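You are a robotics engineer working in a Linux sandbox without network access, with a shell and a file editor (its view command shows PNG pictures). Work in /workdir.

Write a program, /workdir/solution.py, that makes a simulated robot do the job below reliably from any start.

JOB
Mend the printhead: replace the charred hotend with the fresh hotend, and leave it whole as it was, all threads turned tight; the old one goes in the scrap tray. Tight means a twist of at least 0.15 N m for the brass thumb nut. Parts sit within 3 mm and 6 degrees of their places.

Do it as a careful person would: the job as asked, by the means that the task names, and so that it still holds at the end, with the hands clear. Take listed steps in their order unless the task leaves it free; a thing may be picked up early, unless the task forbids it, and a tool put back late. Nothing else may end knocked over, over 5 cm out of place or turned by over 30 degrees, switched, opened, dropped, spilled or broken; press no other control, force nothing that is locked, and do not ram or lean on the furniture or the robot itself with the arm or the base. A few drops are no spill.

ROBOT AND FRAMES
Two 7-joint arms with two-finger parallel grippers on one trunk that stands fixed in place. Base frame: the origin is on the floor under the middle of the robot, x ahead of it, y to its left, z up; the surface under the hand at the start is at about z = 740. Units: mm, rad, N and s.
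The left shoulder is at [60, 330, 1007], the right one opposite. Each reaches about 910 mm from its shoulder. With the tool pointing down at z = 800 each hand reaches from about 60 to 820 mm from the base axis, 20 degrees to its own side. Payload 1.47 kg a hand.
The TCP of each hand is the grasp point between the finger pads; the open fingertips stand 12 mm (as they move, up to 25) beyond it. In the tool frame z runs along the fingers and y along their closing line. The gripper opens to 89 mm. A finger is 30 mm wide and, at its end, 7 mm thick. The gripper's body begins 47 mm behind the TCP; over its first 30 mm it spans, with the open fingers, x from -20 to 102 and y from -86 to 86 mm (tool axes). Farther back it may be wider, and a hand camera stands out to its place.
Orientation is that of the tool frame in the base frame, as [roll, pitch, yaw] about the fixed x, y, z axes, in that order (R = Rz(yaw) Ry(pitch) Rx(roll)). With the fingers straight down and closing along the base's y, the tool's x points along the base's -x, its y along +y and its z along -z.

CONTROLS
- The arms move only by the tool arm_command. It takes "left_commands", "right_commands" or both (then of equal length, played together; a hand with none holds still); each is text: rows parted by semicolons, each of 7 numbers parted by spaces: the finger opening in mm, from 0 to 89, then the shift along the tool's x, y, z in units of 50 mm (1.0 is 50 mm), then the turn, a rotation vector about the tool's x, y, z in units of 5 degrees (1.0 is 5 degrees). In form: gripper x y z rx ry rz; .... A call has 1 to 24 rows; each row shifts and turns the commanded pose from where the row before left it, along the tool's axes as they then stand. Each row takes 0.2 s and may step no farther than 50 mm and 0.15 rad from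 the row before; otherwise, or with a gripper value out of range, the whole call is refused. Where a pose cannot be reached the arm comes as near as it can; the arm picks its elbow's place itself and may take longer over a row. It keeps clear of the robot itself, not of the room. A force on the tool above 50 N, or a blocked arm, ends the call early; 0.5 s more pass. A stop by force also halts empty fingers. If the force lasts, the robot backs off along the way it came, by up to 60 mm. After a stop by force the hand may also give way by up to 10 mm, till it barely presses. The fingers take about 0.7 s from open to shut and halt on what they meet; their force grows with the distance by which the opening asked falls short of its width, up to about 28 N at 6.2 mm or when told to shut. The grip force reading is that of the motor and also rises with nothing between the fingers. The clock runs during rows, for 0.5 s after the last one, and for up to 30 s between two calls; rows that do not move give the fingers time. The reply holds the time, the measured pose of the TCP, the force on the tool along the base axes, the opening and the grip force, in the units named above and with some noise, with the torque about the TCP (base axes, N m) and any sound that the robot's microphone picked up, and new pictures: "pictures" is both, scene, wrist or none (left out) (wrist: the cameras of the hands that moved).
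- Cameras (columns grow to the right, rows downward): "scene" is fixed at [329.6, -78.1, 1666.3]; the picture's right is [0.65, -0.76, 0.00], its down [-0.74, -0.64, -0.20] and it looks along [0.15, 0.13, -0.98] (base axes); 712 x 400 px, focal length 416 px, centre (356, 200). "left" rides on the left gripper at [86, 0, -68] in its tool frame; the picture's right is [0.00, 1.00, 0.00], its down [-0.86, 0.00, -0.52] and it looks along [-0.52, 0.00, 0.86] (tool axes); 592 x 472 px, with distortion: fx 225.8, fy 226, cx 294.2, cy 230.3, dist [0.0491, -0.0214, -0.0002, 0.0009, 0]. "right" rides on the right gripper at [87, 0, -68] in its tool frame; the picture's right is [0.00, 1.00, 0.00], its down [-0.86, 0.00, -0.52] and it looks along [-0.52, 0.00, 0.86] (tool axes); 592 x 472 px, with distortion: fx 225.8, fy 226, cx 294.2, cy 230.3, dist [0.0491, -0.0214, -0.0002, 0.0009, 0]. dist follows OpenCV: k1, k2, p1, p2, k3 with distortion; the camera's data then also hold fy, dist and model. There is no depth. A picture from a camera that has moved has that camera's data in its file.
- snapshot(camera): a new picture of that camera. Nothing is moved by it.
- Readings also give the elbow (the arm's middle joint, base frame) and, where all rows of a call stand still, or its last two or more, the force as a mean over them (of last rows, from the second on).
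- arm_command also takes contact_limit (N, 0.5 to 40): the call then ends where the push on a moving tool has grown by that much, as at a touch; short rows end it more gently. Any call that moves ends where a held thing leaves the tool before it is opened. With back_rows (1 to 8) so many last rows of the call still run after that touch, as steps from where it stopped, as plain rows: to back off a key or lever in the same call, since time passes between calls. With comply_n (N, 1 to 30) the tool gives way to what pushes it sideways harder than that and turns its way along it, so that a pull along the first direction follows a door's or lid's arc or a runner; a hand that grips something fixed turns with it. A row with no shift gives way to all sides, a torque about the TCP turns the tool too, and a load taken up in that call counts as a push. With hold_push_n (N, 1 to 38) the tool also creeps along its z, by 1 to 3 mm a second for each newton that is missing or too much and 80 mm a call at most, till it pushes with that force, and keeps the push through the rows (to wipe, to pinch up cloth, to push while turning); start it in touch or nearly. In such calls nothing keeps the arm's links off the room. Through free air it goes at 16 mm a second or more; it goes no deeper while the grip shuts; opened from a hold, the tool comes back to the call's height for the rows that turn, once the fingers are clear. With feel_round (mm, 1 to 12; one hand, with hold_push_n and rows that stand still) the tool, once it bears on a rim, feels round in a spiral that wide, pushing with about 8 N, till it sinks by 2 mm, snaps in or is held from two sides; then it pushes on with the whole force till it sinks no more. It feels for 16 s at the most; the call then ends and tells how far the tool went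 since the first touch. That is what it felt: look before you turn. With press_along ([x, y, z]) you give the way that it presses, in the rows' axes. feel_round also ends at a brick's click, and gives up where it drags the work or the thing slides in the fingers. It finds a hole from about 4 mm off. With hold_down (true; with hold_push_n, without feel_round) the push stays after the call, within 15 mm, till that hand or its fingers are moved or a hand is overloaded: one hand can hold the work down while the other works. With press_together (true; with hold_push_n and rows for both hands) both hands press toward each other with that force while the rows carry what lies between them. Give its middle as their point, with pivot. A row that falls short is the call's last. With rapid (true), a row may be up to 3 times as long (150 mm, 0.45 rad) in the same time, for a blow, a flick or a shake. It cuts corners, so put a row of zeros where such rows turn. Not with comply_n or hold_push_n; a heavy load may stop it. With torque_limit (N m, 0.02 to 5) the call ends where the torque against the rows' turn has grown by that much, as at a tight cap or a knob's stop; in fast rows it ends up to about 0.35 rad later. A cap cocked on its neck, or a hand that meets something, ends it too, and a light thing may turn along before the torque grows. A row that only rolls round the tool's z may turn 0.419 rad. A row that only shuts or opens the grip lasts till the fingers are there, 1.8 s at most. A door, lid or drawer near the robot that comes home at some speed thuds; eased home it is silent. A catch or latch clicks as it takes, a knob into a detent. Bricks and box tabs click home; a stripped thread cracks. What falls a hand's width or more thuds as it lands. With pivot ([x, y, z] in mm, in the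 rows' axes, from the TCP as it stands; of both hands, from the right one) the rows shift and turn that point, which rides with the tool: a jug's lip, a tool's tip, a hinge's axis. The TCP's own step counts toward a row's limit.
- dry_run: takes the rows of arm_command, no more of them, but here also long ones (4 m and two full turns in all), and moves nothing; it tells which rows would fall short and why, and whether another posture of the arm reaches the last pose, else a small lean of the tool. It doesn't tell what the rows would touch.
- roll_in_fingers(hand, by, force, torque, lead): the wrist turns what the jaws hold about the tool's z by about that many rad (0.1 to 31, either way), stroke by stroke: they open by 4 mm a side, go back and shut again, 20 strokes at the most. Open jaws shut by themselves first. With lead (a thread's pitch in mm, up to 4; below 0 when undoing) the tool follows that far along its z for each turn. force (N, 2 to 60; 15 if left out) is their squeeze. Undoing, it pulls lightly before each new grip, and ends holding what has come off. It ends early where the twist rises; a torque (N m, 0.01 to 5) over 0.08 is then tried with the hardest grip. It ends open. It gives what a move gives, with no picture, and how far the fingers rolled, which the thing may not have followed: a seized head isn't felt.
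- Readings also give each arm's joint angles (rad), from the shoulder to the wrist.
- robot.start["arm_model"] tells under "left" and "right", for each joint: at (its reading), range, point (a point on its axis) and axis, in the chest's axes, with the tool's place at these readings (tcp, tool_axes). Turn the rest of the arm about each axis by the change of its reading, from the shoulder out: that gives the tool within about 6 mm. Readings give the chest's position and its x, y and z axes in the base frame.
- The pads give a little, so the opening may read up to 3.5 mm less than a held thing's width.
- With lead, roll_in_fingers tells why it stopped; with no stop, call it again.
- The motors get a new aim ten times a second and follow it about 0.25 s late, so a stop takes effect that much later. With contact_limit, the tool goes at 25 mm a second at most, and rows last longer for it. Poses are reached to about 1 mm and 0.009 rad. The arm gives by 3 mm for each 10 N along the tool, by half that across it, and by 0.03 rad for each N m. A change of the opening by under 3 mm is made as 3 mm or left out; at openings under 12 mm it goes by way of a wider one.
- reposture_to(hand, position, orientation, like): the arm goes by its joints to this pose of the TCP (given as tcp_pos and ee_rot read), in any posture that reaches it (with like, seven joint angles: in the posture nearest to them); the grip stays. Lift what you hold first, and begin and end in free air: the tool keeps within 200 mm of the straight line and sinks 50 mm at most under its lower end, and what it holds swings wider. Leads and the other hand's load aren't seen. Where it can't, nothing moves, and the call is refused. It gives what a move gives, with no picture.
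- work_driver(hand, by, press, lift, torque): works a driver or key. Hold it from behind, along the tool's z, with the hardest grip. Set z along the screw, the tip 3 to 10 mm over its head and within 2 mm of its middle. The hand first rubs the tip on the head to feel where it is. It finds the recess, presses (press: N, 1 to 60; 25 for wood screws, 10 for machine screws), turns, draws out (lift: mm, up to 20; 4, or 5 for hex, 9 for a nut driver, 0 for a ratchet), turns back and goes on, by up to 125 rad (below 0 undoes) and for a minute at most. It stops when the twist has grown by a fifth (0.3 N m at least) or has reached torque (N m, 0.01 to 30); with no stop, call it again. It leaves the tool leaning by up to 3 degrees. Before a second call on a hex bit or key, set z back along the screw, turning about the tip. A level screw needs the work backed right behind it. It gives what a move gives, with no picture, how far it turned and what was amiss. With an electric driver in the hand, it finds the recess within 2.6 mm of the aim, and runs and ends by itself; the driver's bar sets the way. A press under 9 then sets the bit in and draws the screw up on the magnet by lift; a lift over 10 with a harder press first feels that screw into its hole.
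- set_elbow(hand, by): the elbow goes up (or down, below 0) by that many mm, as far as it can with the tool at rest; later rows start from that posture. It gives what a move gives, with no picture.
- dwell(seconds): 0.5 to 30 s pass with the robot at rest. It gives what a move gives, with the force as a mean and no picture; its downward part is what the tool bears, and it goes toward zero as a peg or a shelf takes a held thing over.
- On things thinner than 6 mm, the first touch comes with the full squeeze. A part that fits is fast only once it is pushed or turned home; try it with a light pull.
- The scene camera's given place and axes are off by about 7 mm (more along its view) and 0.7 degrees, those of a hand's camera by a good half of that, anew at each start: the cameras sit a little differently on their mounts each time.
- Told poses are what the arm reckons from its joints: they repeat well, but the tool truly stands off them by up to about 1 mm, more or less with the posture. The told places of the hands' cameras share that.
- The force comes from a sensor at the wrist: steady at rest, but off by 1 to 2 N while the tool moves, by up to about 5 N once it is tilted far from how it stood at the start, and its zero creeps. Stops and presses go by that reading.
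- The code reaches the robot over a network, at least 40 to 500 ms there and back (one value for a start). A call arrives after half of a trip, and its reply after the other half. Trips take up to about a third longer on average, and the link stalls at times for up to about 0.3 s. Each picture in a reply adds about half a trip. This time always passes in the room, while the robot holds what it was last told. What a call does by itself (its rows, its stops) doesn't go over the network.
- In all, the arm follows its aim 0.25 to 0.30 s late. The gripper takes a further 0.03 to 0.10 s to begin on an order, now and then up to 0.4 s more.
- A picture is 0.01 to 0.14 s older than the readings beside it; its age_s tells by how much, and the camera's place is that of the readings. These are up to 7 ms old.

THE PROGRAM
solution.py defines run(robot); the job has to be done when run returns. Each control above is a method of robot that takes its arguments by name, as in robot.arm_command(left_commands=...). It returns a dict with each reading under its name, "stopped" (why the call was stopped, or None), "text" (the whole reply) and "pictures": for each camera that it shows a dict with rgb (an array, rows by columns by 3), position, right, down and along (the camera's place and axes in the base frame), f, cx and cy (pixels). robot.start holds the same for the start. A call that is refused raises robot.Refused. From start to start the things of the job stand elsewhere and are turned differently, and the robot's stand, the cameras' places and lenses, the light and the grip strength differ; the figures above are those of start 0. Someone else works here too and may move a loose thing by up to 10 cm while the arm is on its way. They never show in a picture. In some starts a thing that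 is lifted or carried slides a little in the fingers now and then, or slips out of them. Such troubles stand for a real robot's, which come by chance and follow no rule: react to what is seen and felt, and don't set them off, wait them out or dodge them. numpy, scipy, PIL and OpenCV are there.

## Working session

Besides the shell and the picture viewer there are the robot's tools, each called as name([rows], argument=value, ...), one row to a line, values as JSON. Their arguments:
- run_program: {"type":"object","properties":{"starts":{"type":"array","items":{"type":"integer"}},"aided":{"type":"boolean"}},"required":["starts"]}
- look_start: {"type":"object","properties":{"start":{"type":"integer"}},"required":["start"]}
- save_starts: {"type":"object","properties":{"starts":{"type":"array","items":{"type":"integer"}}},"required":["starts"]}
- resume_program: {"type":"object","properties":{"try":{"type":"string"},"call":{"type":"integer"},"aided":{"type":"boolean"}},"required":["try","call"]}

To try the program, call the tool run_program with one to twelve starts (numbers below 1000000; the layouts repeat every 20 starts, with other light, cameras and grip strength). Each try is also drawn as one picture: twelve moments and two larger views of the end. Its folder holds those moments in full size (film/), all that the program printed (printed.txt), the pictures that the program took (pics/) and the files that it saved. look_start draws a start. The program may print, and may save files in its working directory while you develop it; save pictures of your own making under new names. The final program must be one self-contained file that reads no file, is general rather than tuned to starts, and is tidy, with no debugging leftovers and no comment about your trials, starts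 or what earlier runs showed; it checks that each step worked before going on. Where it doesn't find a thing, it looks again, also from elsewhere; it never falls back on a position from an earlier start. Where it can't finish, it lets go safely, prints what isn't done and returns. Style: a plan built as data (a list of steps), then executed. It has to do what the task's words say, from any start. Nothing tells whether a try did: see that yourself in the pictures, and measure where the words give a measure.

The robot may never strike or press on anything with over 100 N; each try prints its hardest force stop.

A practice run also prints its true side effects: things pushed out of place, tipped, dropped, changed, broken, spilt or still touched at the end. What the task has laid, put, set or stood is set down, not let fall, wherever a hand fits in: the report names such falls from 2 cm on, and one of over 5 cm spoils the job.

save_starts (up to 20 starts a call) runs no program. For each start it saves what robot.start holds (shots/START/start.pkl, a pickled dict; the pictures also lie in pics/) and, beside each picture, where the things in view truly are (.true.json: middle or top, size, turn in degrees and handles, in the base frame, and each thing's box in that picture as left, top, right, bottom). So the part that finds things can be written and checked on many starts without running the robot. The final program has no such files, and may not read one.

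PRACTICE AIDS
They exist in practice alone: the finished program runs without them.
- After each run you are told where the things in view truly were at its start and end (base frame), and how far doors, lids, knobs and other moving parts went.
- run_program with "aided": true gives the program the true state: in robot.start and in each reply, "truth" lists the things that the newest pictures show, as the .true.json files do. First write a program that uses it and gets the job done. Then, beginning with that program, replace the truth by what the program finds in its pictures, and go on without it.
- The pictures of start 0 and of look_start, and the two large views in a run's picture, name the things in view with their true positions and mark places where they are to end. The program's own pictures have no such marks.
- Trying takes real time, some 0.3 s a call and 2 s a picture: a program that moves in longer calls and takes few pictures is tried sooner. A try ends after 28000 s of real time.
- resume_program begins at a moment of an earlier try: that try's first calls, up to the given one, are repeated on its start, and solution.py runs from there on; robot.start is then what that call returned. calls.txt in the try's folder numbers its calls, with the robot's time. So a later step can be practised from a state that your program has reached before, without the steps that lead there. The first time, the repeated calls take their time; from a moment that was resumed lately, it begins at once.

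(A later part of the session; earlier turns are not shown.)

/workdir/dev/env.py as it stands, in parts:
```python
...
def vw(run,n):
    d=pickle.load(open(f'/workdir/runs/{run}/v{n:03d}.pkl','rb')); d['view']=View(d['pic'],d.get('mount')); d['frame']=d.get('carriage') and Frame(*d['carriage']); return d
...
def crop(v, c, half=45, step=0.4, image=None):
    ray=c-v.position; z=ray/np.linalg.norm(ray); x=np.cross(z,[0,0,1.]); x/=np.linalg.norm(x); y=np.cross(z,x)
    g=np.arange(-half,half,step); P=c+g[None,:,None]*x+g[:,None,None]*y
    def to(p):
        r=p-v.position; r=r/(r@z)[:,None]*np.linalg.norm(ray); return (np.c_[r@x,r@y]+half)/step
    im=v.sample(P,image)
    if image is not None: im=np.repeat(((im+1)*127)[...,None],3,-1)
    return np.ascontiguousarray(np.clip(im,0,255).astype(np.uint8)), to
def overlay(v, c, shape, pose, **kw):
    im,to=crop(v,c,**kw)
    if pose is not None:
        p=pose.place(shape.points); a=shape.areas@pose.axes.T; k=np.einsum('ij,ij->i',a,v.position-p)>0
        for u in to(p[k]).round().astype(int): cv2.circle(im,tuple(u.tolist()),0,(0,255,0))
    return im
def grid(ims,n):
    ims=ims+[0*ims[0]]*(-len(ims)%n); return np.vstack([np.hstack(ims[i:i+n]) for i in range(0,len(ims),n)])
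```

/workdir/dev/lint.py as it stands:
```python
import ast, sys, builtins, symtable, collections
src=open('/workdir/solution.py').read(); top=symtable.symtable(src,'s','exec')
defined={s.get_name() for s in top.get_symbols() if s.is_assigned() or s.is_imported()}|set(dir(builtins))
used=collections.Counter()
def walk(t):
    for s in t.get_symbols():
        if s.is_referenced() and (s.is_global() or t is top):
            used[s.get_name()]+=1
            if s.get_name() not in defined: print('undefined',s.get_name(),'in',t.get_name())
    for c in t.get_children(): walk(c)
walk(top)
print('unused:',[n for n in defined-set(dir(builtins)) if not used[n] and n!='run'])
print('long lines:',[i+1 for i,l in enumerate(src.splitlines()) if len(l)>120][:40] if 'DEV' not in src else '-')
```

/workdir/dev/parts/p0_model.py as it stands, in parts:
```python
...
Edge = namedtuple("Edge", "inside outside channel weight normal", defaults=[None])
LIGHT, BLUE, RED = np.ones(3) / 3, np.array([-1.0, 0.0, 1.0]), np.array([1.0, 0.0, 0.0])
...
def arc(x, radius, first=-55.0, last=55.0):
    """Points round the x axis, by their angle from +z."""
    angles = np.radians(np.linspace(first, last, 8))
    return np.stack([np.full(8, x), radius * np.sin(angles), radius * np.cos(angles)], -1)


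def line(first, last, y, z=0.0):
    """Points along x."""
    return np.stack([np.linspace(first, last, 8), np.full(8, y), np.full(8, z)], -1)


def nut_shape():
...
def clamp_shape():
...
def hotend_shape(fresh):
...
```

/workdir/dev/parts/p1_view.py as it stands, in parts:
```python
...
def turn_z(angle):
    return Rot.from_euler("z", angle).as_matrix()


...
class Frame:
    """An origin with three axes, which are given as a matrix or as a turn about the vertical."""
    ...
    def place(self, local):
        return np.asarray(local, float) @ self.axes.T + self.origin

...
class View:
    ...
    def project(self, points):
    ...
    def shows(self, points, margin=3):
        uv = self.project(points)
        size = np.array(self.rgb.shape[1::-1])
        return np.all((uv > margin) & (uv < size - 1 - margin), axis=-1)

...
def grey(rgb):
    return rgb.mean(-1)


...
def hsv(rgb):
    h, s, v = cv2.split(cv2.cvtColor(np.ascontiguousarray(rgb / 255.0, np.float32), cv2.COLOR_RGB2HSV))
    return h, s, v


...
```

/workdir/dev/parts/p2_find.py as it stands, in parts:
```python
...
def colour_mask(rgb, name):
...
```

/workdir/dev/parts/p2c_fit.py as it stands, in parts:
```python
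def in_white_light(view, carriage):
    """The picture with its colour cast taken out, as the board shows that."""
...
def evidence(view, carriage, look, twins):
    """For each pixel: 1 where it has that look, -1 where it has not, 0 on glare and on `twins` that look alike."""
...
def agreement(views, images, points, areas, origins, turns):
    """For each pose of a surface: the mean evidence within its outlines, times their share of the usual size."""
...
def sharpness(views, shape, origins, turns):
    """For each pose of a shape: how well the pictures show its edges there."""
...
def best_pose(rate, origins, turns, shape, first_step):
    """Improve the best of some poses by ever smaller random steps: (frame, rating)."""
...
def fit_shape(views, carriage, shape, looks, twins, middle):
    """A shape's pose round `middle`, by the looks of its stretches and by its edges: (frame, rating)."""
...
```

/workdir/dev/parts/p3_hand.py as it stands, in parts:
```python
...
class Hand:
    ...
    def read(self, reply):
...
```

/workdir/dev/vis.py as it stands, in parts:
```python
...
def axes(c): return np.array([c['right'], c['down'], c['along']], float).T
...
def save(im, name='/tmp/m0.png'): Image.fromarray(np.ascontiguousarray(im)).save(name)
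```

```bash
cd /workdir/dev; python3 build.py; python3 lint.py
```

```text
1632 lines
unused: ['time', 'base64']
long lines: -
```

run_program(starts=[5,14,20,22,23,24,26,28,29,32,35,37], aided=true)

```text
start 5: the program ran to its end; ended at 970 s after 500 calls; force stops 0; side effects: none; picture: runs/016_start5/film.png
truly, at the start (base frame, mm): fresh hotend middle [470.0, -183.0, 760.0], turned -179.0 degrees; hotend clamp middle [490.0, 20.0, 783.0], turned -90.0 degrees; brass thumb nut middle [490.0, 47.0, 797.0], turned -90.0 degrees; brass thumb nut middle [490.0, -7.0, 797.0], turned -90.0 degrees; charred hotend middle [466.0, 20.0, 776.0], turned -90.0 degrees; scrap top [490.0, 210.0, 753.0], turned -90.0 degrees; printhead carriage middle [490.0, 20.0, 776.0], turned -90.0 degrees; printhead service board middle [490.0, 20.0, 752.0], turned -90.0 degrees; scrap tray middle [490.0, 210.0, 761.0], turned -90.0 degrees; printhead leaflet middle [755.0, 20.0, 873.0], turned -90.0 degrees
truly, at the end (base frame, mm): fresh hotend middle [466.0, 20.0, 776.0], turned -90.0 degrees; hotend clamp middle [490.0, 19.0, 783.0], turned 90.0 degrees; brass thumb nut middle [490.0, 47.0, 797.0], turned 148.0 degrees; brass thumb nut middle [490.0, -7.0, 797.0], turned 107.0 degrees; charred hotend middle [494.0, 209.0, 764.0], turned -90.0 degrees; scrap top [490.0, 210.0, 753.0], turned -90.0 degrees; scrap tray middle [490.0, 210.0, 761.0], turned -90.0 degrees; printhead carriage middle [490.0, 20.0, 776.0], turned -90.0 degrees; printhead service board middle [490.0, 20.0, 752.0], turned -90.0 degrees
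seat the fresh hotend: the fingers do not get round the fresh hotend
The printhead is mended.

start 14: the program ran to its end; ended at 876 s after 490 calls; force stops 0; side effects: none; picture: runs/016_start14/film.png
truly, at the start (base frame, mm): fresh hotend middle [596.0, -259.0, 760.0], turned 90.0 degrees; hotend clamp middle [640.0, -30.0, 783.0], turned -90.0 degrees; brass thumb nut middle [640.0, -3.0, 797.0], turned -90.0 degrees; brass thumb nut middle [640.0, -57.0, 797.0], turned -90.0 degrees; charred hotend middle [616.0, -30.0, 776.0], turned -90.0 degrees; scrap top [640.0, 160.0, 753.0], turned -90.0 degrees; scrap tray middle [640.0, 160.0, 761.0], turned -90.0 degrees; printhead carriage middle [640.0, -30.0, 776.0], turned -90.0 degrees; printhead service board middle [640.0, -30.0, 752.0], turned -90.0 degrees
truly, at the end (base frame, mm): fresh hotend middle [616.0, -30.0, 776.0], turned -90.0 degrees; hotend clamp middle [640.0, -30.0, 783.0], turned 90.0 degrees; brass thumb nut middle [640.0, -3.0, 797.0], turned 162.0 degrees; brass thumb nut middle [640.0, -57.0, 797.0], turned 117.0 degrees; charred hotend middle [643.0, 159.0, 764.0], turned -90.0 degrees; scrap top [640.0, 160.0, 753.0], turned -90.0 degrees; scrap tray middle [640.0, 160.0, 761.0], turned -90.0 degrees
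The printhead is mended.

start 20: the program ran to its end; ended at 823 s after 486 calls; force stops 0; side effects: none; picture: runs/016_start20/film.png
truly, at the start (base frame, mm): fresh hotend middle [492.0, -155.0, 760.0], turned -132.0 degrees; hotend clamp middle [540.0, 20.0, 783.0], turned -90.0 degrees; brass thumb nut middle [540.0, 47.0, 797.0], turned -90.0 degrees; brass thumb nut middle [540.0, -7.0, 797.0], turned -90.0 degrees; charred hotend middle [516.0, 20.0, 776.0], turned -90.0 degrees; scrap top [540.0, 210.0, 753.0], turned -90.0 degrees; scrap tray middle [540.0, 210.0, 761.0], turned -90.0 degrees; printhead carriage middle [540.0, 20.0, 776.0], turned -90.0 degrees; printhead service board middle [540.0, 20.0, 752.0], turned -90.0 degrees
truly, at the end (base frame, mm): fresh hotend middle [516.0, 20.0, 776.0], turned -90.0 degrees; hotend clamp middle [540.0, 19.0, 783.0], turned 90.0 degrees; brass thumb nut middle [540.0, 47.0, 797.0], turned 164.0 degrees; brass thumb nut middle [540.0, -7.0, 797.0], turned 168.0 degrees; charred hotend middle [542.0, 210.0, 764.0], turned -90.0 degrees; scrap top [540.0, 210.0, 753.0], turned -90.0 degrees; scrap tray middle [540.0, 210.0, 761.0], turned -90.0 degrees
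The printhead is mended.

start 22: the program ran to its end; ended at 859 s after 465 calls; force stops 0; side effects: none; picture: runs/016_start22/film.png
truly, at the start (base frame, mm): fresh hotend middle [488.0, -199.0, 760.0], turned -152.0 degrees; hotend clamp middle [540.0, -30.0, 783.0], turned -90.0 degrees; brass thumb nut middle [540.0, -3.0, 797.0], turned -90.0 degrees; brass thumb nut middle [540.0, -57.0, 797.0], turned -90.0 degrees; charred hotend middle [516.0, -30.0, 776.0], turned -90.0 degrees; scrap top [540.0, 160.0, 753.0], turned -90.0 degrees; scrap tray middle [540.0, 160.0, 761.0], turned -90.0 degrees; printhead carriage middle [540.0, -30.0, 776.0], turned -90.0 degrees; printhead service board middle [540.0, -30.0, 752.0], turned -90.0 degrees
truly, at the end (base frame, mm): fresh hotend middle [516.0, -30.0, 776.0], turned -90.0 degrees; hotend clamp middle [539.0, -30.0, 783.0], turned 89.0 degrees; brass thumb nut middle [540.0, -3.0, 797.0], turned 102.0 degrees; brass thumb nut middle [540.0, -57.0, 797.0], turned -123.0 degrees; charred hotend middle [541.0, 159.0, 764.0], turned -90.0 degrees; scrap top [540.0, 160.0, 753.0], turned -90.0 degrees; scrap tray middle [540.0, 160.0, 761.0], turned -90.0 degrees; printhead carriage middle [540.0, -30.0, 776.0], turned -90.0 degrees
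The printhead is mended.

start 23: the program ran to its end; ended at 860 s after 511 calls; force stops 0; side effects: none; picture: runs/016_start23/film.png
truly, at the start (base frame, mm): fresh hotend middle [441.0, -250.0, 760.0], turned 134.0 degrees; hotend clamp middle [490.0, -80.0, 783.0], turned -90.0 degrees; brass thumb nut middle [490.0, -53.0, 797.0], turned -90.0 degrees; brass thumb nut middle [490.0, -107.0, 797.0], turned -90.0 degrees; charred hotend middle [466.0, -80.0, 776.0], turned -90.0 degrees; scrap top [490.0, 110.0, 753.0], turned -90.0 degrees; printhead carriage middle [490.0, -80.0, 776.0], turned -90.0 degrees; printhead service board middle [490.0, -80.0, 752.0], turned -90.0 degrees; scrap tray middle [490.0, 110.0, 761.0], turned -90.0 degrees
truly, at the end (base frame, mm): fresh hotend middle [466.0, -80.0, 776.0], turned -91.0 degrees; hotend clamp middle [490.0, -80.0, 783.0], turned 89.0 degrees; brass thumb nut middle [490.0, -53.0, 797.0], turned -179.0 degrees; brass thumb nut middle [490.0, -107.0, 797.0], turned 111.0 degrees; charred hotend middle [494.0, 109.0, 764.0], turned -91.0 degrees; scrap top [490.0, 110.0, 753.0], turned -90.0 degrees; scrap tray middle [490.0, 110.0, 761.0], turned -90.0 degrees; printhead carriage middle [490.0, -80.0, 776.0], turned -90.0 degrees; printhead service board middle [490.0, -80.0, 752.0], turned -90.0 degrees
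seat the fresh hotend: the fingers do not get round the fresh hotend
The printhead is mended.

start 24: the program ran to its end; ended at 749 s after 383 calls; force stops 0; side effects: none; picture: runs/016_start24/film.png
truly, at the start (base frame, mm): fresh hotend middle [551.0, -218.0, 760.0], turned 135.0 degrees; hotend clamp middle [540.0, 20.0, 783.0], turned -90.0 degrees; brass thumb nut middle [540.0, 47.0, 797.0], turned -90.0 degrees; brass thumb nut middle [540.0, -7.0, 797.0], turned -90.0 degrees; charred hotend middle [516.0, 20.0, 776.0], turned -90.0 degrees; scrap top [540.0, 210.0, 753.0], turned -90.0 degrees; scrap tray middle [540.0, 210.0, 761.0], turned -90.0 degrees; printhead carriage middle [540.0, 20.0, 776.0], turned -90.0 degrees; printhead service board middle [540.0, 20.0, 752.0], turned -90.0 degrees
truly, at the end (base frame, mm): fresh hotend middle [551.0, -218.0, 760.0], turned 135.0 degrees; hotend clamp middle [540.0, 20.0, 783.0], turned -90.0 degrees; brass thumb nut middle [540.0, 47.0, 797.0], turned -90.0 degrees; brass thumb nut middle [538.0, -63.0, 762.0], turned -2.0 degrees; charred hotend middle [516.0, 20.0, 776.0], turned -90.0 degrees; scrap top [540.0, 210.0, 753.0], turned -90.0 degrees; scrap tray middle [540.0, 210.0, 761.0], turned -90.0 degrees
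take off the right thumb nut: the right thumb nut slipped out of the fingers
take off the right thumb nut: the right thumb nut is not to be seen
take off the right thumb nut: the right thumb nut is not to be seen
take off the right thumb nut: the right thumb nut is not to be seen
take off the right thumb nut: the right thumb nut is not to be seen
take off the right thumb nut: the right thumb nut is not to be seen
take off the right thumb nut: the right thumb nut is not to be seen
take off the right thumb nut: the right thumb nut is not to be seen
Not done: take off the right thumb nut; take off the left thumb nut; take off the clamp; lay the charred hotend in the scrap tray; seat the fresh hotend; put the clamp back; screw the left thumb nut on tight; screw the right thumb nut on tight

start 26: the program ran to its end; ended at 901 s after 470 calls; force stops 0; side effects: none; picture: runs/016_start26/film.png
truly, at the start (base frame, mm): fresh hotend middle [567.0, -163.0, 760.0], turned -171.0 degrees; hotend clamp middle [640.0, 20.0, 783.0], turned -90.0 degrees; brass thumb nut middle [640.0, 47.0, 797.0], turned -90.0 degrees; brass thumb nut middle [640.0, -7.0, 797.0], turned -90.0 degrees; charred hotend middle [616.0, 20.0, 776.0], turned -90.0 degrees; scrap top [640.0, 210.0, 753.0], turned -90.0 degrees; scrap tray middle [640.0, 210.0, 761.0], turned -90.0 degrees; printhead carriage middle [640.0, 20.0, 776.0], turned -90.0 degrees; printhead service board middle [640.0, 20.0, 752.0], turned -90.0 degrees
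truly, at the end (base frame, mm): fresh hotend middle [616.0, 20.0, 776.0], turned -90.0 degrees; hotend clamp middle [640.0, 20.0, 783.0], turned 90.0 degrees; brass thumb nut middle [640.0, 47.0, 797.0], turned 161.0 degrees; brass thumb nut middle [640.0, -7.0, 797.0], turned 114.0 degrees; charred hotend middle [642.0, 210.0, 764.0], turned -91.0 degrees; scrap top [640.0, 210.0, 753.0], turned -90.0 degrees; scrap tray middle [640.0, 210.0, 761.0], turned -90.0 degrees
The printhead is mended.

start 28: the program ran to its end; ended at 851 s after 469 calls; force stops 0; side effects: none; picture: runs/016_start28/film.png
truly, at the start (base frame, mm): fresh hotend middle [637.0, -228.0, 760.0], turned 180.0 degrees; hotend clamp middle [590.0, -30.0, 783.0], turned -90.0 degrees; brass thumb nut middle [590.0, -3.0, 797.0], turned -90.0 degrees; brass thumb nut middle [590.0, -57.0, 797.0], turned -90.0 degrees; charred hotend middle [566.0, -30.0, 776.0], turned -90.0 degrees; scrap top [590.0, 160.0, 753.0], turned -90.0 degrees; scrap tray middle [590.0, 160.0, 761.0], turned -90.0 degrees; printhead carriage middle [590.0, -30.0, 776.0], turned -90.0 degrees; printhead service board middle [590.0, -30.0, 752.0], turned -90.0 degrees
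truly, at the end (base frame, mm): fresh hotend middle [567.0, -30.0, 776.0], turned -90.0 degrees; hotend clamp middle [591.0, -30.0, 783.0], turned 90.0 degrees; brass thumb nut middle [590.0, -3.0, 797.0], turned 163.0 degrees; brass thumb nut middle [590.0, -57.0, 797.0], turned 117.0 degrees; charred hotend middle [592.0, 159.0, 764.0], turned -90.0 degrees; scrap top [590.0, 160.0, 753.0], turned -90.0 degrees; scrap tray middle [590.0, 160.0, 761.0], turned -90.0 degrees
The printhead is mended.

start 29: the program ran to its end; ended at 790 s after 476 calls; force stops 0; side effects: none; picture: runs/016_start29/film.png
truly, at the start (base frame, mm): fresh hotend middle [451.0, -47.0, 760.0], turned -156.0 degrees; hotend clamp middle [490.0, 70.0, 783.0], turned -90.0 degrees; brass thumb nut middle [490.0, 97.0, 797.0], turned -90.0 degrees; brass thumb nut middle [490.0, 43.0, 797.0], turned -90.0 degrees; charred hotend middle [466.0, 70.0, 776.0], turned -90.0 degrees; scrap top [490.0, 260.0, 753.0], turned -90.0 degrees; scrap tray middle [490.0, 260.0, 761.0], turned -90.0 degrees; printhead carriage middle [490.0, 70.0, 776.0], turned -90.0 degrees; printhead service board middle [490.0, 70.0, 752.0], turned -90.0 degrees; printhead leaflet middle [755.0, 70.0, 873.0], turned -90.0 degrees
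truly, at the end (base frame, mm): fresh hotend middle [466.0, 70.0, 776.0], turned -91.0 degrees; hotend clamp middle [490.0, 70.0, 783.0], turned 90.0 degrees; brass thumb nut middle [490.0, 97.0, 797.0], turned 161.0 degrees; brass thumb nut middle [490.0, 43.0, 797.0], turned 92.0 degrees; charred hotend middle [492.0, 259.0, 764.0], turned -91.0 degrees; scrap top [490.0, 260.0, 753.0], turned -90.0 degrees; scrap tray middle [490.0, 260.0, 761.0], turned -90.0 degrees; printhead carriage middle [490.0, 70.0, 776.0], turned -90.0 degrees; printhead service board middle [490.0, 70.0, 752.0], turned -90.0 degrees
The printhead is mended.

start 32: the program ran to its end; ended at 910 s after 497 calls; force stops 0; side effects: none; picture: runs/016_start32/film.png
truly, at the start (base frame, mm): fresh hotend middle [515.0, -195.0, 760.0], turned -55.0 degrees; hotend clamp middle [590.0, 20.0, 783.0], turned -90.0 degrees; brass thumb nut middle [590.0, 47.0, 797.0], turned -90.0 degrees; brass thumb nut middle [590.0, -7.0, 797.0], turned -90.0 degrees; charred hotend middle [566.0, 20.0, 776.0], turned -90.0 degrees; scrap top [590.0, 210.0, 753.0], turned -90.0 degrees; scrap tray middle [590.0, 210.0, 761.0], turned -90.0 degrees; printhead carriage middle [590.0, 20.0, 776.0], turned -90.0 degrees; printhead service board middle [590.0, 20.0, 752.0], turned -90.0 degrees
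truly, at the end (base frame, mm): fresh hotend middle [567.0, 20.0, 776.0], turned -90.0 degrees; hotend clamp middle [590.0, 20.0, 783.0], turned 90.0 degrees; brass thumb nut middle [590.0, 47.0, 797.0], turned 160.0 degrees; brass thumb nut middle [590.0, -7.0, 797.0], turned 117.0 degrees; charred hotend middle [593.0, 209.0, 764.0], turned -90.0 degrees; scrap top [590.0, 210.0, 753.0], turned -90.0 degrees; scrap tray middle [590.0, 210.0, 761.0], turned -90.0 degrees
seat the fresh hotend: the fingers do not get round the fresh hotend
The printhead is mended.

start 35: the program ran to its end; ended at 776 s after 448 calls; force stops 0; side effects: none; picture: runs/016_start35/film.png
truly, at the start (base frame, mm): fresh hotend middle [558.0, -160.0, 760.0], turned 22.0 degrees; hotend clamp middle [590.0, 70.0, 783.0], turned -90.0 degrees; brass thumb nut middle [590.0, 97.0, 797.0], turned -90.0 degrees; brass thumb nut middle [590.0, 43.0, 797.0], turned -90.0 degrees; charred hotend middle [566.0, 70.0, 776.0], turned -90.0 degrees; scrap top [590.0, 260.0, 753.0], turned -90.0 degrees; scrap tray middle [590.0, 260.0, 761.0], turned -90.0 degrees; printhead carriage middle [590.0, 70.0, 776.0], turned -90.0 degrees; printhead service board middle [590.0, 70.0, 752.0], turned -90.0 degrees
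truly, at the end (base frame, mm): fresh hotend middle [566.0, 71.0, 776.0], turned -90.0 degrees; hotend clamp middle [590.0, 70.0, 783.0], turned 89.0 degrees; brass thumb nut middle [590.0, 97.0, 797.0], turned 162.0 degrees; brass thumb nut middle [590.0, 43.0, 797.0], turned 108.0 degrees; charred hotend middle [593.0, 260.0, 764.0], turned -91.0 degrees; scrap top [590.0, 260.0, 753.0], turned -90.0 degrees; scrap tray middle [590.0, 260.0, 761.0], turned -90.0 degrees; printhead carriage middle [590.0, 70.0, 776.0], turned -90.0 degrees; printhead service board middle [590.0, 70.0, 752.0], turned -90.0 degrees
The printhead is mended.

start 37: the program ran to its end; ended at 899 s after 499 calls; force stops 0; side effects: none; picture: runs/016_start37/film.png
truly, at the start (base frame, mm): fresh hotend middle [438.0, -207.0, 760.0], turned -166.0 degrees; hotend clamp middle [540.0, -80.0, 783.0], turned -90.0 degrees; brass thumb nut middle [540.0, -53.0, 797.0], turned -90.0 degrees; brass thumb nut middle [540.0, -107.0, 797.0], turned -90.0 degrees; charred hotend middle [516.0, -80.0, 776.0], turned -90.0 degrees; scrap top [540.0, 110.0, 753.0], turned -90.0 degrees; scrap tray middle [540.0, 110.0, 761.0], turned -90.0 degrees; printhead carriage middle [540.0, -80.0, 776.0], turned -90.0 degrees; printhead service board middle [540.0, -80.0, 752.0], turned -90.0 degrees
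truly, at the end (base frame, mm): fresh hotend middle [516.0, -80.0, 776.0], turned -91.0 degrees; hotend clamp middle [540.0, -81.0, 783.0], turned 90.0 degrees; brass thumb nut middle [540.0, -53.0, 797.0], turned -173.0 degrees; brass thumb nut middle [540.0, -107.0, 797.0], turned 115.0 degrees; charred hotend middle [541.0, 111.0, 764.0], turned -91.0 degrees; scrap top [540.0, 110.0, 753.0], turned -90.0 degrees; scrap tray middle [540.0, 110.0, 761.0], turned -90.0 degrees; printhead carriage middle [540.0, -80.0, 776.0], turned -90.0 degrees; printhead service board middle [540.0, -80.0, 752.0], turned -90.0 degrees
lay the charred hotend in the scrap tray: the charred hotend slipped out of the fingers
screw the left thumb nut on tight: the fingers did not get the left thumb nut
The printhead is mended.
```

```bash
cd /workdir/runs; grep -E '^# (TROUBLE|LOCATED|fit|sight)' 016_start24/log.txt | cut -c3-150 | head -24; grep -n -B12 -A2 'slipped' 016_start24/log.txt | cut -c1-200; for s in 23 32; do grep -B9 -A0 'TROUBLE' 016_start$s/log.txt | cut -c1-150;  grep -E '^# (LOCATED fresh|grip)' 016_start$s/log.txt | cut -c3-150 | tail -9; done
```

```text
TROUBLE the right thumb nut slipped out of the fingers
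sightings [[-3.0, -85.0]]
fit [0.22 0.23 0.68]
LOCATED nut [ -1.75 -85.24  13.04] az -106 tilt 116 rating 0.676 ('err', [-0.1, -2.0, 1.1], -2.0, 90)
sightings [[-0.0, -84.0]]
fit [0.32 0.17 0.67]
LOCATED nut [ -1.46 -82.74  11.86] az -91 tilt 91 rating 0.669 ('err', [0.2, 0.5, -0.1], -2.0, 90)
sightings [[-3.0, -84.0]]
sightings [[-2.0, -84.0]]
sightings [[-2.0, -85.0]]
sightings [[-1.0, -85.0]]
sightings []
sightings [[-10.0, -82.0]]
sightings [[-2.0, -85.0]]
sightings [[-0.0, -84.0]]
sightings [[-10.0, -83.0]]
TROUBLE the right thumb nut is not to be seen
sightings [[-3.0, -84.0]]
fit [0.26 0.21 0.69]
LOCATED nut [ -1.65 -84.32  12.69] az -104 tilt 114 rating 0.69 ('err', [0.0, -1.1, 0.7], -2.0, 90)
sightings [[1.0, -83.0]]
fit [0.24 0.21 0.65]
LOCATED nut [ -1.72 -84.53  12.76] az -104 tilt 116 rating 0.654 ('err', [-0.0, -1.3, 0.8], -2.0, 90)
sightings [[-3.0, -84.0]]
85-73 145.7 r 1 g36 [539.9, -6.9, 824.1] y34.4 j2.62 F [0.1, 0.0, -0.4] T -0.01 o 35.6
86-74 147.0 r 1 g0 [540.0, -6.8, 824.3] y34.5 j2.62 F [0.5, -0.5, -0.3] T 0.0 o 24.4
87-75 150.5 r 14 g0 [539.8, -6.6, 824.8] y1.3 j-2.61 F [0.1, -1.3, 2.6] T 0.0 o 24.4
88-76 151.6 r 2 g0 [539.7, -6.7, 826.8] y1.2 j-2.61 F [0.3, 0.0, -0.3] T 0.0 o 24.4
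89-77 155.7 r 15 g36 [539.8, -6.6, 827.8] y34.3 j2.63 F [0.2, 0.2, 0.0] T -0.01 o 35.6
90-78 156.6 r 1 g36 [539.7, -6.3, 824.5] y34.4 j2.62 F [0.4, 0.2, -0.1] T -0.01 o 35.6
91-79 157.7 r 1 g0 [539.8, -6.7, 824.8] y34.4 j2.63 F [0.3, 0.0, -0.1] T 0.01 o 24.8
92-80 161.3 r 14 g0 [539.8, -6.5, 824.8] y1.5 j-2.61 F [-0.1, 0.1, 0.4] T -0.02 o 24.8
93-81 162.4 r 2 g0 [540.0, -7.0, 827.8] y1.2 j-2.61 F [0.3, 0.2, -0.7] T -0.01 o 24.8
94-82 163.9 r 4 g0 [539.6, -6.3, 828.0] y-90.3 j-1.13 F [0.1, -0.2, -0.9] T -0.01 o 24.8
95-83 165.1 r 2 g0 [539.9, -6.3, 838.4] y-90.3 j-1.13 F [0.3, 0.0, -1.0] T 0.0 o 24.8 contact_limit=8.0
96-84 166.5 r 3 g0 [539.0, -64.3, 837.2] y-90.2 j-1.21 F [0.4, 0.0, -0.1] T 0.0 o 0.0 stopped in row 3 (right hand): the held thing left the tool; the commanded pose is now the measured one
97:# TROUBLE the right thumb nut slipped out of the fingers
98-85 167.7 r 1 g11 [539.2, -64.4, 837.3] y-90.2 j-1.21 F [0.4, -0.2, -0.1] T 0.0 o 10.8
99-86 168.8 r 2 g11 [539.0, -64.8, 872.1] y-90.2 j-1.19 F [0.0, 0.0, -0.3] T 0.0 o 10.8
# fit [0.67 0.57 0.57 1.75]
# LOCATED fresh [ -48.52 -170.36   10.91] az -137 tilt 3 rating 1.754 ('err', [-0.2, -0.9, 0.3], 134.0, 0)
# grip [-28.   0.   0.] 43.0 [16.   6.6  0.   1.   0. ] cost -1.664 clear 4.4
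203 363.1 r 2 g27 [460.7, -231.7, 841.3] y43.1 j2.25 F [0.1, 0.1, -0.5] T 0.01 o 26.8
204 364.1 r 2 g27 [460.8, -232.1, 806.4] y43.2 j2.19 F [-0.2, -0.5, -0.4] T -0.01 o 26.8
205 365.0 r 1 g27 [461.4, -232.1, 806.1] y43.2 j2.19 F [0.2, -0.4, -0.3] T 0.01 o 26.8
206 365.8 r 1 g27 [461.6, -231.8, 802.6] y43.2 j2.18 F [0.7, -0.2, -0.2] T 0.01 o 26.8
207 366.6 r 1 g27 [461.7, -231.9, 799.5] y43.2 j2.17 F [0.2, -0.3, -0.4] T 0.01 o 26.8
208 368.7 r 6 g27 [461.5, -231.9, 781.3] y43.2 j2.13 F [-0.1, -0.3, 0.5] T 0.01 o 26.8 contact_limit=3.0 TOUCH
# TROUBLE the fingers do not get round the fresh hotend
LOCATED fresh [ -48.52 -170.36   10.91] az -137 tilt 3 rating 1.754 ('err', [-0.2, -0.9, 0.3], 134.0, 0)
grip [-28.   0.   0.] 43.0 [16.   6.6  0.   1.   0. ] cost -1.664 clear 4.4
LOCATED fresh [ -48.41 -170.25   11.11] az -137 tilt 2 rating 1.784 ('err', [-0.2, -0.8, 0.5], 134.0, 0)
grip [ 3. -0.  0.] -136.0 [22.  7.  2.  0.  0.] cost -0.642 clear 4.0
LOCATED fresh [ -70.   -119.81   11.22] az -5 tilt 2 rating 1.685 ('err', [0.4, -1.3, 0.6], -94.0, 0)
grip [-28.   0.   0.] 176.0 [16.   6.6  0.   1.   0. ] cost -2.61 clear 4.4
grip [0. 0. 0.] -0.0 [69.   2.3  0.   1.   0. ] cost -2.965 clear 4.7
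grip [2. 0. 0.] 0.0 [25.   5.6  0.   1.   0. ] cost -2.966 clear 3.4
grip [2. 0. 0.] 0.0 [25.   5.6  0.   1.   0. ] cost -2.933 clear 3.4
# fit [0.69 0.77 0.66 2.05]
# LOCATED fresh [ -75.1  -213.67   11.01] az 35 tilt 2 rating 2.05 ('err', [1.0, 0.0, 0.8], -55.0, 0)
# grip [-28.   0.   0.] -145.0 [16.   6.6  0.   1.   0. ] cost -2.516 clear 4.4
201 386.9 r 7 g27 [493.1, -210.6, 842.0] y-144.6 j-0.17 F [-0.3, 0.1, -0.2] T -0.01 o 27.3
202 388.0 r 2 g27 [492.6, -211.4, 807.5] y-144.7 j-0.07 F [-0.3, -0.1, -0.2] T -0.01 o 27.3
203 389.0 r 1 g27 [493.7, -211.6, 805.3] y-144.8 j-0.07 F [-0.3, -0.1, -0.3] T 0.01 o 27.3
204 389.9 r 1 g27 [493.5, -211.6, 803.5] y-144.3 j-0.08 F [0.0, -0.1, -0.1] T 0.01 o 27.3
205 390.9 r 1 g27 [493.2, -211.0, 800.3] y-144.3 j-0.05 F [-0.1, -0.1, -0.3] T 0.0 o 27.3
206 392.4 r 6 g27 [493.1, -211.0, 795.8] y-144.3 j-0.04 F [-0.3, -0.2, -0.4] T 0.0 o 27.3 contact_limit=3.0 TOUCH
# TROUBLE the fingers do not get round the fresh hotend
grip [-28.  -0.   0.] -180.0 [16.   6.6  0.   1.   0. ] cost -3.0 clear 9.4
grip [-28.   0.   0.] -180.0 [16.   6.6  0.   1.   0. ] cost 11.529 clear 8.177
LOCATED fresh [ -75.1  -213.67   11.01] az 35 tilt 2 rating 2.05 ('err', [1.0, 0.0, 0.8], -55.0, 0)
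grip [-28.   0.   0.] -145.0 [16.   6.6  0.   1.   0. ] cost -2.516 clear 4.4
LOCATED fresh [-100.21 -257.83   11.26] az 50 tilt 1 rating 1.956 ('err', [0.1, -0.2, 1.0], -40.0, 72)
grip [-28.   0.   0.] -130.0 [16.   6.6  0.   1.   0. ] cost -0.862 clear 4.4
grip [0. 0. 0.] -1.0 [69.   2.3  0.   1.   0. ] cost -2.972 clear 4.7
grip [2. 0. 0.] -0.0 [25.   5.6  0.   1.   0. ] cost -2.97 clear 3.4
grip [2. 0. 0.] -0.0 [25.   5.6  0.   1.   0. ] cost -2.952 clear 3.4
```

```bash
cd /workdir/dev; cat > /tmp/b4.py <<'E'
exec(open('/workdir/dev/env.py').read())
run=sys.argv[1]; ks=[int(k) for k in sys.argv[2].split(',')]
SH={'nut':nut_shape(),'clamp':clamp_shape(),'fresh':hotend_shape(True),'charred':hotend_shape(False)}
LK={'nut':'brass','clamp':'orange','fresh':'blue','charred':'fins'}
ims=[]
L=[eval(l) for l in open(f'/workdir/runs/{run}/located.txt')]
for k in ks:
    e=L[k]; kind=[x for x in SH if x in e['part']][0]; pose=e['pose'] and Frame(*e['pose']); c=np.array(e['truth']['centre'] if e['truth'] else e['place'],float)
    half=25 if kind=='nut' else 55
    a=[];b=[];cc=[]
    for n in e['looks']:
        d=vw(run,n); v=d['view']
        a.append(crop(v,c,half=half,step=half/110)[0]); b.append(overlay(v,c,SH[kind],pose,half=half,step=half/110)); cc.append(crop(v,c,half=half,step=half/110,image=evidence(v,d['frame'],LK[kind],[]))[0])
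    ims+=a+[b[0],cc[0]]
save(grid([i[:220,:220] for i in ims],6))
E
python3 /tmp/b4.py 016_start24 0,1,2
```

```text
(no output)
```

View /tmp/m0.png

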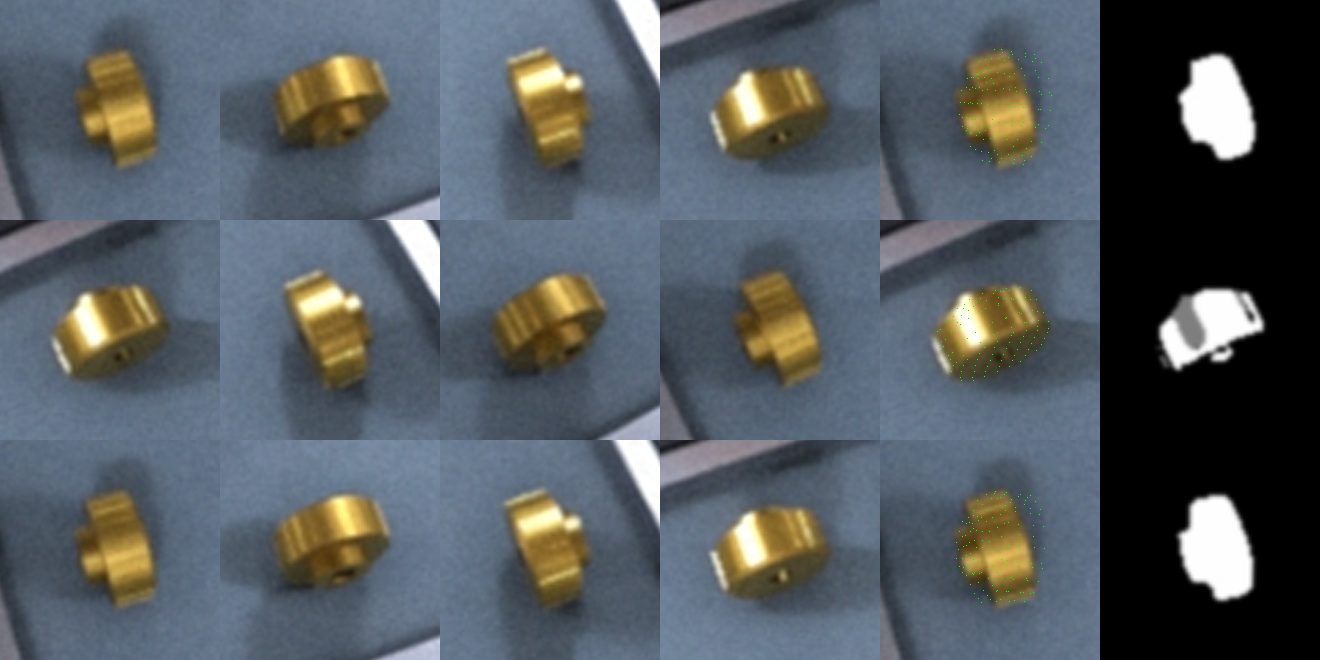

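```bash
cd /workdir/dev; cat > /tmp/b5.py <<'E'
exec(open('/workdir/dev/env.py').read())
run='016_start24'; shape=nut_shape()
L=[eval(l) for l in open(f'/workdir/runs/{run}/located.txt')]
e=L[1]; pose=Frame(*e['pose']); print(pose.origin, e['truth'])
ims=[[],[],[]]
for n in e['looks']:
    d=vw(run,n); v=d['view']; c=pose.origin
    im,to=crop(v,c,half=20,step=0.125)
    for x,r in ((7,12.5),(-3,12.5),(-3,6.5),(-7,6.5)):
        P=pose.place(np.stack([np.full(60,x),r*np.cos(np.linspace(0,6.28,60)),r*np.sin(np.linspace(0,6.28,60))],-1))
        for u in to(P).round().astype(int): cv2.circle(im,tuple(u.tolist()),1,(0,255,0),-1)
    ims[0].append(im); ims[1].append(crop(v,c,half=20,step=0.125,image=evidence(v,d['frame'],'brass',[]))[0])
    w=in_white_light(v,d['frame']); h,s,val=hsv(w)
    ims[2].append(crop(v,c,half=20,step=0.125,image=np.clip(6*(w[...,0]-w[...,2])/(grey(w)*3+30),-1,1).astype(np.float32))[0])
    uv=v.project(pose.place([7,0,-5.])).round().astype(int); print(w[uv[1],uv[0]],h[uv[1],uv[0]],s[uv[1],uv[0]],val[uv[1],uv[0]])
save(grid(sum(ims,[]),4))
E
python3 /tmp/b5.py
```

```text
[538.23 -62.51 761.92] {'name': 'brass thumb nut', 'centre': [538.0, -63.0, 762.0], 'size': [25.0, 25.0, 14.0], 'yaw': -2.0, 'tilt': 90, 'foot_top_z': [748.0, 776.0]}
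[60.54 52.55 33.56] 42.236557 0.4457389 0.23742329
[61.93 56.6  51.56] 29.17384 0.16734807 0.24285457
[119.38  85.9   28.51] 37.88977 0.7611959 0.46816707
[201.77 157.61  69.4 ] 39.982925 0.65605134 0.79124606
```

View /tmp/m0.png

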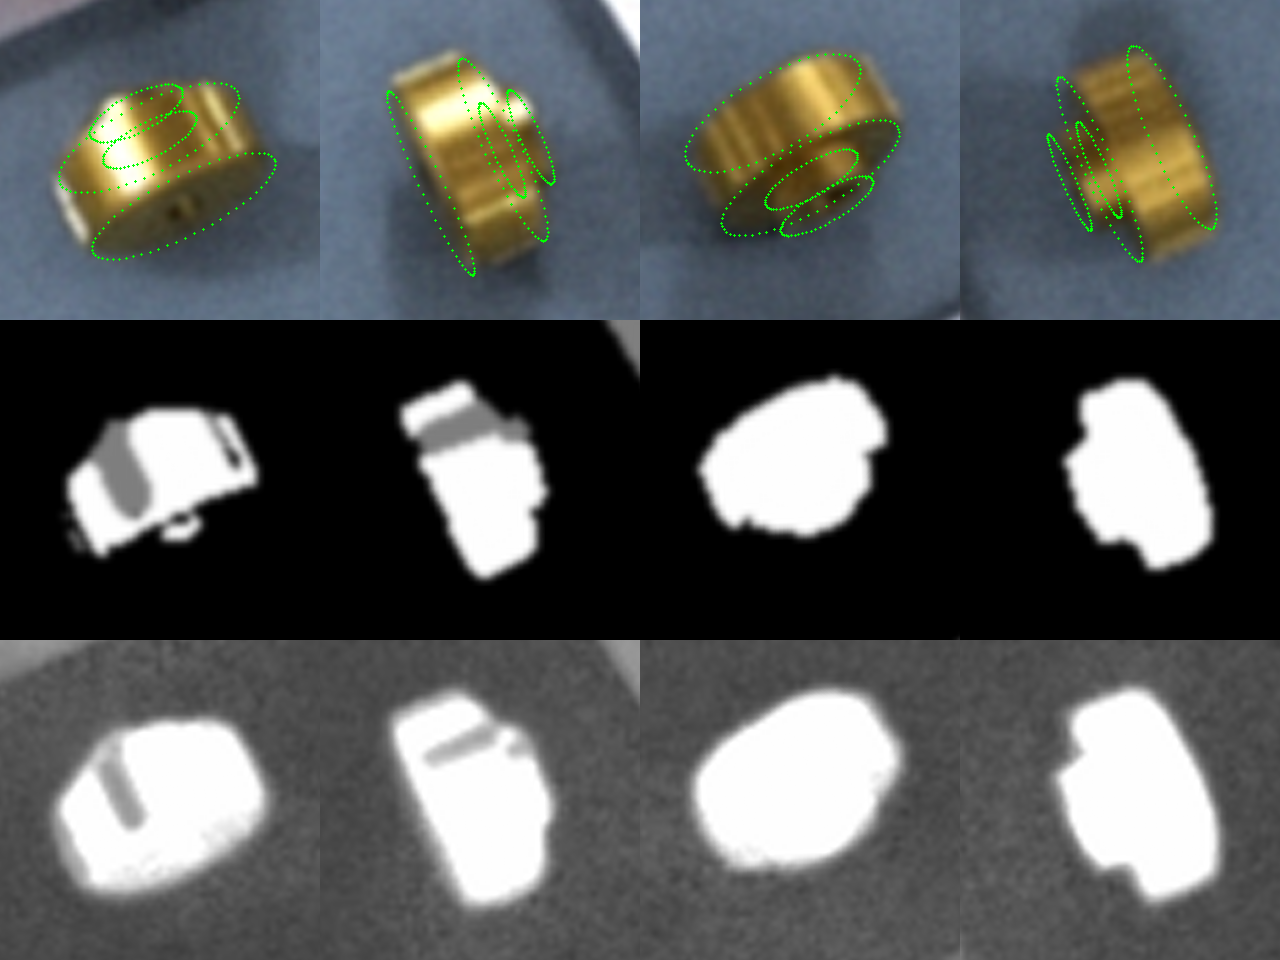

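```bash
cd /workdir/dev; cat > /tmp/b6.py <<'E'
exec(open('/workdir/dev/env.py').read())
from multiprocessing import Pool
if len(sys.argv)>2: exec(open(sys.argv[2]).read())
shape=nut_shape()
jobs=[]
for f in sorted(glob.glob('/workdir/runs/0[1-9]*_start*/located.txt')):
    for l in open(f):
        e=eval(l)
        if 'nut' in e['part'] and e['truth'] and e['rating']>0.3 and f.split('/')[-2]>='012': jobs.append((f.split('/')[-2],e))
odd=[j for j in jobs if j[1]['truth']['tilt']>5]; flat=[j for j in jobs if j[1]['truth']['tilt']<=5]
jobs=odd[:int(sys.argv[1])]+flat[::max(1,len(flat)//14)]
def job(a):
    run,e=a; ds=[vw(run,n) for n in e['looks']]; views=[d['view'] for d in ds]; car=ds[0]['frame']
    tw={'brass':np.concatenate([Frame(*p).place(shape.points) for n,p in e['others'] if 'nut' in n] or [np.zeros((0,3))])}
    out=[]
    global note
    note=lambda *a: out.append(a[1])
    pose,r=fit_shape(views,car,shape,[('brass',-99,99)],tw,np.array(e['place']))
    images=[evidence(v,car,'brass',tw['brass']) for v in views]
    def rate(o,T): return agreement(views,images,shape.points,shape.areas,o,T)+2*sharpness(views,shape,o,T)
    rng=np.random.default_rng(1); flip=pose.axes@turn_z(np.pi)
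    p2,r2=best_pose(rate,pose.origin+rng.normal(size=(300,3))*2,np.repeat(flip[None],300,0),shape,1.0)
    return f"{run} {e['looks'][0]} true t{e['truth']['tilt']} tilt {np.degrees(np.arccos(pose.axes[2,0])):.0f} az {np.degrees(pose.yaw):.0f} err {(pose.origin-e['truth']['centre']).round(1)} {out[-1]} | flip {r2:.2f}"
cv2.setNumThreads(1)
with Pool(2) as P: print('\n'.join(P.map(job,jobs)))
E
cat > /tmp/e1.py <<'E'
_ev=evidence
def evidence(view, carriage, look, twins):
    rgb = in_white_light(view, carriage)
    hue,sat,val=hsv(rgb)
    strong=colour_mask(rgb, look); weak=(hue>30)&(hue<66)&(sat>0.2)
    near=cv2.dilate(strong.astype(np.uint8),np.ones((15,15),np.uint8))>0
    image = np.where(strong|(weak&near), 1.0, np.where(view.rgb.max(-1) > 190, 0.0, -1.0))
    known = np.zeros(image.shape, np.uint8)
    for point in twins[view.shows(twins)] if len(twins) else []:
        size = 2.8 * view.focal[0] / ((point - view.position) @ view.axes[:, 2])
        cv2.circle(known, np.round(view.project(point)).astype(int).tolist(), int(size + 1), 1, -1)
    return cv2.GaussianBlur(np.where(known, np.minimum(image, 0.0), image).astype(np.float32), (0, 0), 0.8)
E
python3 /tmp/b6.py 12 /tmp/e1.py
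```

```text
013_start6 404 true t152 tilt 153 az 91 err [0.2 0.6 0.2] [1.03 0.76 2.55] | flip 1.87
013_start6 429 true t180 tilt 178 az -46 err [ 0.1 -0.3  0.9] [1.09 0.73 2.55] | flip 2.11
013_start6 523 true t180 tilt 178 az -28 err [-0.   0.3  1.1] [1.09 0.73 2.54] | flip 2.13
016_start24 94 true t90 tilt 92 az -91 err [-0.4  0.4  0.3] [0.72 0.17 1.06] | flip 0.98
016_start24 105 true t90 tilt 92 az -91 err [0.2 0.6 0.1] [0.71 0.17 1.06] | flip 0.98
016_start24 136 true t90 tilt 118 az -106 err [-0.1 -1.   0.1] [0.59 0.22 1.03] | flip 0.97
016_start24 147 true t90 tilt 125 az -102 err [-0.  -0.2  0. ] [0.58 0.22 1.03] | flip 0.64
016_start24 178 true t90 tilt 120 az -103 err [ 0.1 -1.   0.9] [0.58 0.23 1.04] | flip 0.95
016_start24 189 true t90 tilt 91 az -91 err [-0.4  0.5  0.2] [0.72 0.19 1.11] | flip 1.00
016_start24 220 true t90 tilt 132 az -109 err [-0.2 -0.5  0.4] [0.54 0.24 1.03] | flip 0.67
016_start24 231 true t90 tilt 93 az -90 err [0.  0.7 0.3] [0.72 0.16 1.03] | flip 0.99
016_start24 262 true t90 tilt 123 az -102 err [-0.3 -0.5  0.4] [0.58 0.23 1.03] | flip 0.63
012_start3 132 true t0 tilt 3 az -138 err [-0.5  0.1 -0. ] [1.11 0.68 2.47] | flip 2.02
013_start0 494 true t0 tilt 11 az 12 err [-1.  -0.7  1.1] [1.08 0.66 2.39] | flip 1.93
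013_start11 413 true t0 tilt 7 az 65 err [-0.7 -0.4  1.4] [1.06 0.65 2.35] | flip 1.87
013_start15 517 true t0 tilt 3 az -122 err [-0.4 -0.   0. ] [1.12 0.66 2.44] | flip 1.99
013_start3 434 true t0 tilt 1 az 160 err [0.1 0.3 0.5] [1.1  0.69 2.47] | flip 1.99
013_start6 286 true t0 tilt 0 az -19 err [-0.4  0.8 -0. ] [1.12 0.71 2.54] | flip 2.07
014_start1 290 true t0 tilt 2 az 177 err [-0.5  0.2  1.3] [1.12 0.59 2.3 ] | flip 1.89
014_start11 438 true t0 tilt 6 az 43 err [-0.4 -0.9  0.3] [1.1  0.64 2.39] | flip 1.89
014_start16 353 true t0 tilt 7 az 12 err [-0.9 -0.3  1.6] [1.11 0.59 2.28] | flip 1.85
014_start3 259 true t0 tilt 4 az 59 err [-0.5 -0.3  0.6] [1.12 0.66 2.43] | flip 1.98
014_start7 323 true t0 tilt 8 az 13 err [-0.8 -0.8  1.3] [1.11 0.68 2.46] | flip 1.95
016_start20 397 true t0 tilt 2 az 163 err [ 0.2 -0.6  0.5] [1.07 0.66 2.39] | flip 1.91
016_start26 287 true t0 tilt 3 az -149 err [-0.2  0.8  0.6] [1.11 0.62 2.35] | flip 1.93
016_start29 387 true t0 tilt 2 az 17 err [-0.1  0.2  0.5] [1.08 0.63 2.35] | flip 1.94
016_start37 292 true t0 tilt 1 az -178 err [0.1 0.6 0.3] [1.09 0.67 2.43] | flip 1.94
```

```bash
cd /workdir/dev; cat > /tmp/b7.py <<'E'
exec(open('/workdir/dev/env.py').read())
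exec(open('/tmp/e1.py').read())
run='016_start24'; shape=nut_shape()
L=[eval(l) for l in open(f'/workdir/runs/{run}/located.txt')]
top,shoulder=7,-3
extra=[Edge(arc(top-1,12.2,-70,70),arc(top+1,12.2,-70,70),None,1.0),Edge(arc(shoulder+1,12.2,-70,70),arc(shoulder-1,12.2,-70,70),None,1.0)]+[Edge(line(-6.5,-4,s*5.6),line(-6.5,-4,s*7.4),None,1.0) for s in (-1,1)]+[Edge(line(-2,6,s*11.2),line(-2,6,s*13.2),-BLUE,1.0) for s in (-1,1)]
E=shape.edges+extra
def per(views,pose):
    out=[]
    for e in E:
        shape.edges=[e._replace(weight=1.0)]; out.append(sharpness(views,shape,pose.origin[None],pose.axes[None])[0]*(0.5 if e.normal is not None else 1))
    return np.array(out)
print(np.array([e.weight for e in E]))
good=Frame(*L[1]['pose']); bad=Frame(*L[0]['pose']); flip=Frame(good.place([2.5,0,0]),good.axes@turn_z(np.pi))
for k in (0,1):
    views=[vw(run,n)['view'] for n in L[k]['looks']]
    for p in (good,bad,flip): print(per(views,p))
e=[eval(l) for l in open(f'/workdir/runs/016_start26/located.txt')]; e=[x for x in e if 'nut' in x['part']][0]
print(per([vw('016_start26',n)['view'] for n in e['looks']],Frame(*e['pose'])))
E
python3 /tmp/b7.py
```

```text
[ 0.5  0.5  1.   1.5 -1.5  0.7  1.1 -1.5  1.   1.5 -1.5  0.7  1.1 -1.5 -1.5  2.   1.   1.   1.   1.   1.   1. ]
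[ 0.47  0.34  0.06  0.1   0.06 -0.04  0.12  0.03  0.03  0.09  0.07 -0.01  0.09  0.05  0.02  0.16  0.47  0.44  0.44  0.23  0.49  0.72]
[0.49 0.27 0.   0.   0.   0.27 0.29 0.14 0.   0.   0.   0.06 0.27 0.14 0.   0.31 0.13 0.19 0.41 0.45 0.52 0.56]
[ 0.33  0.47  0.07  0.08  0.17  0.02  0.12  0.04 -0.04  0.07  0.16  0.01  0.06  0.01  0.1   0.08  0.27  0.28  0.12  0.23  0.68  0.49]
[0.5  0.33 0.08 0.11 0.07 0.01 0.15 0.03 0.06 0.08 0.07 0.01 0.1  0.05 0.04 0.18 0.49 0.46 0.39 0.3  0.52 0.73]
[0.41 0.26 0.   0.   0.   0.3  0.27 0.14 0.   0.   0.   0.09 0.26 0.17 0.   0.24 0.15 0.18 0.4  0.28 0.57 0.55]
[ 0.32  0.5   0.07  0.09  0.18  0.03  0.14  0.05 -0.02  0.09  0.17  0.02  0.06  0.02  0.1   0.08  0.29  0.32  0.11  0.18  0.69  0.51]
[0.5  0.46 0.91 0.59 0.05 0.   0.   0.   0.96 0.57 0.05 0.   0.   0.   0.02 0.   0.15 0.1  0.02 0.02 0.76 0.79]
```

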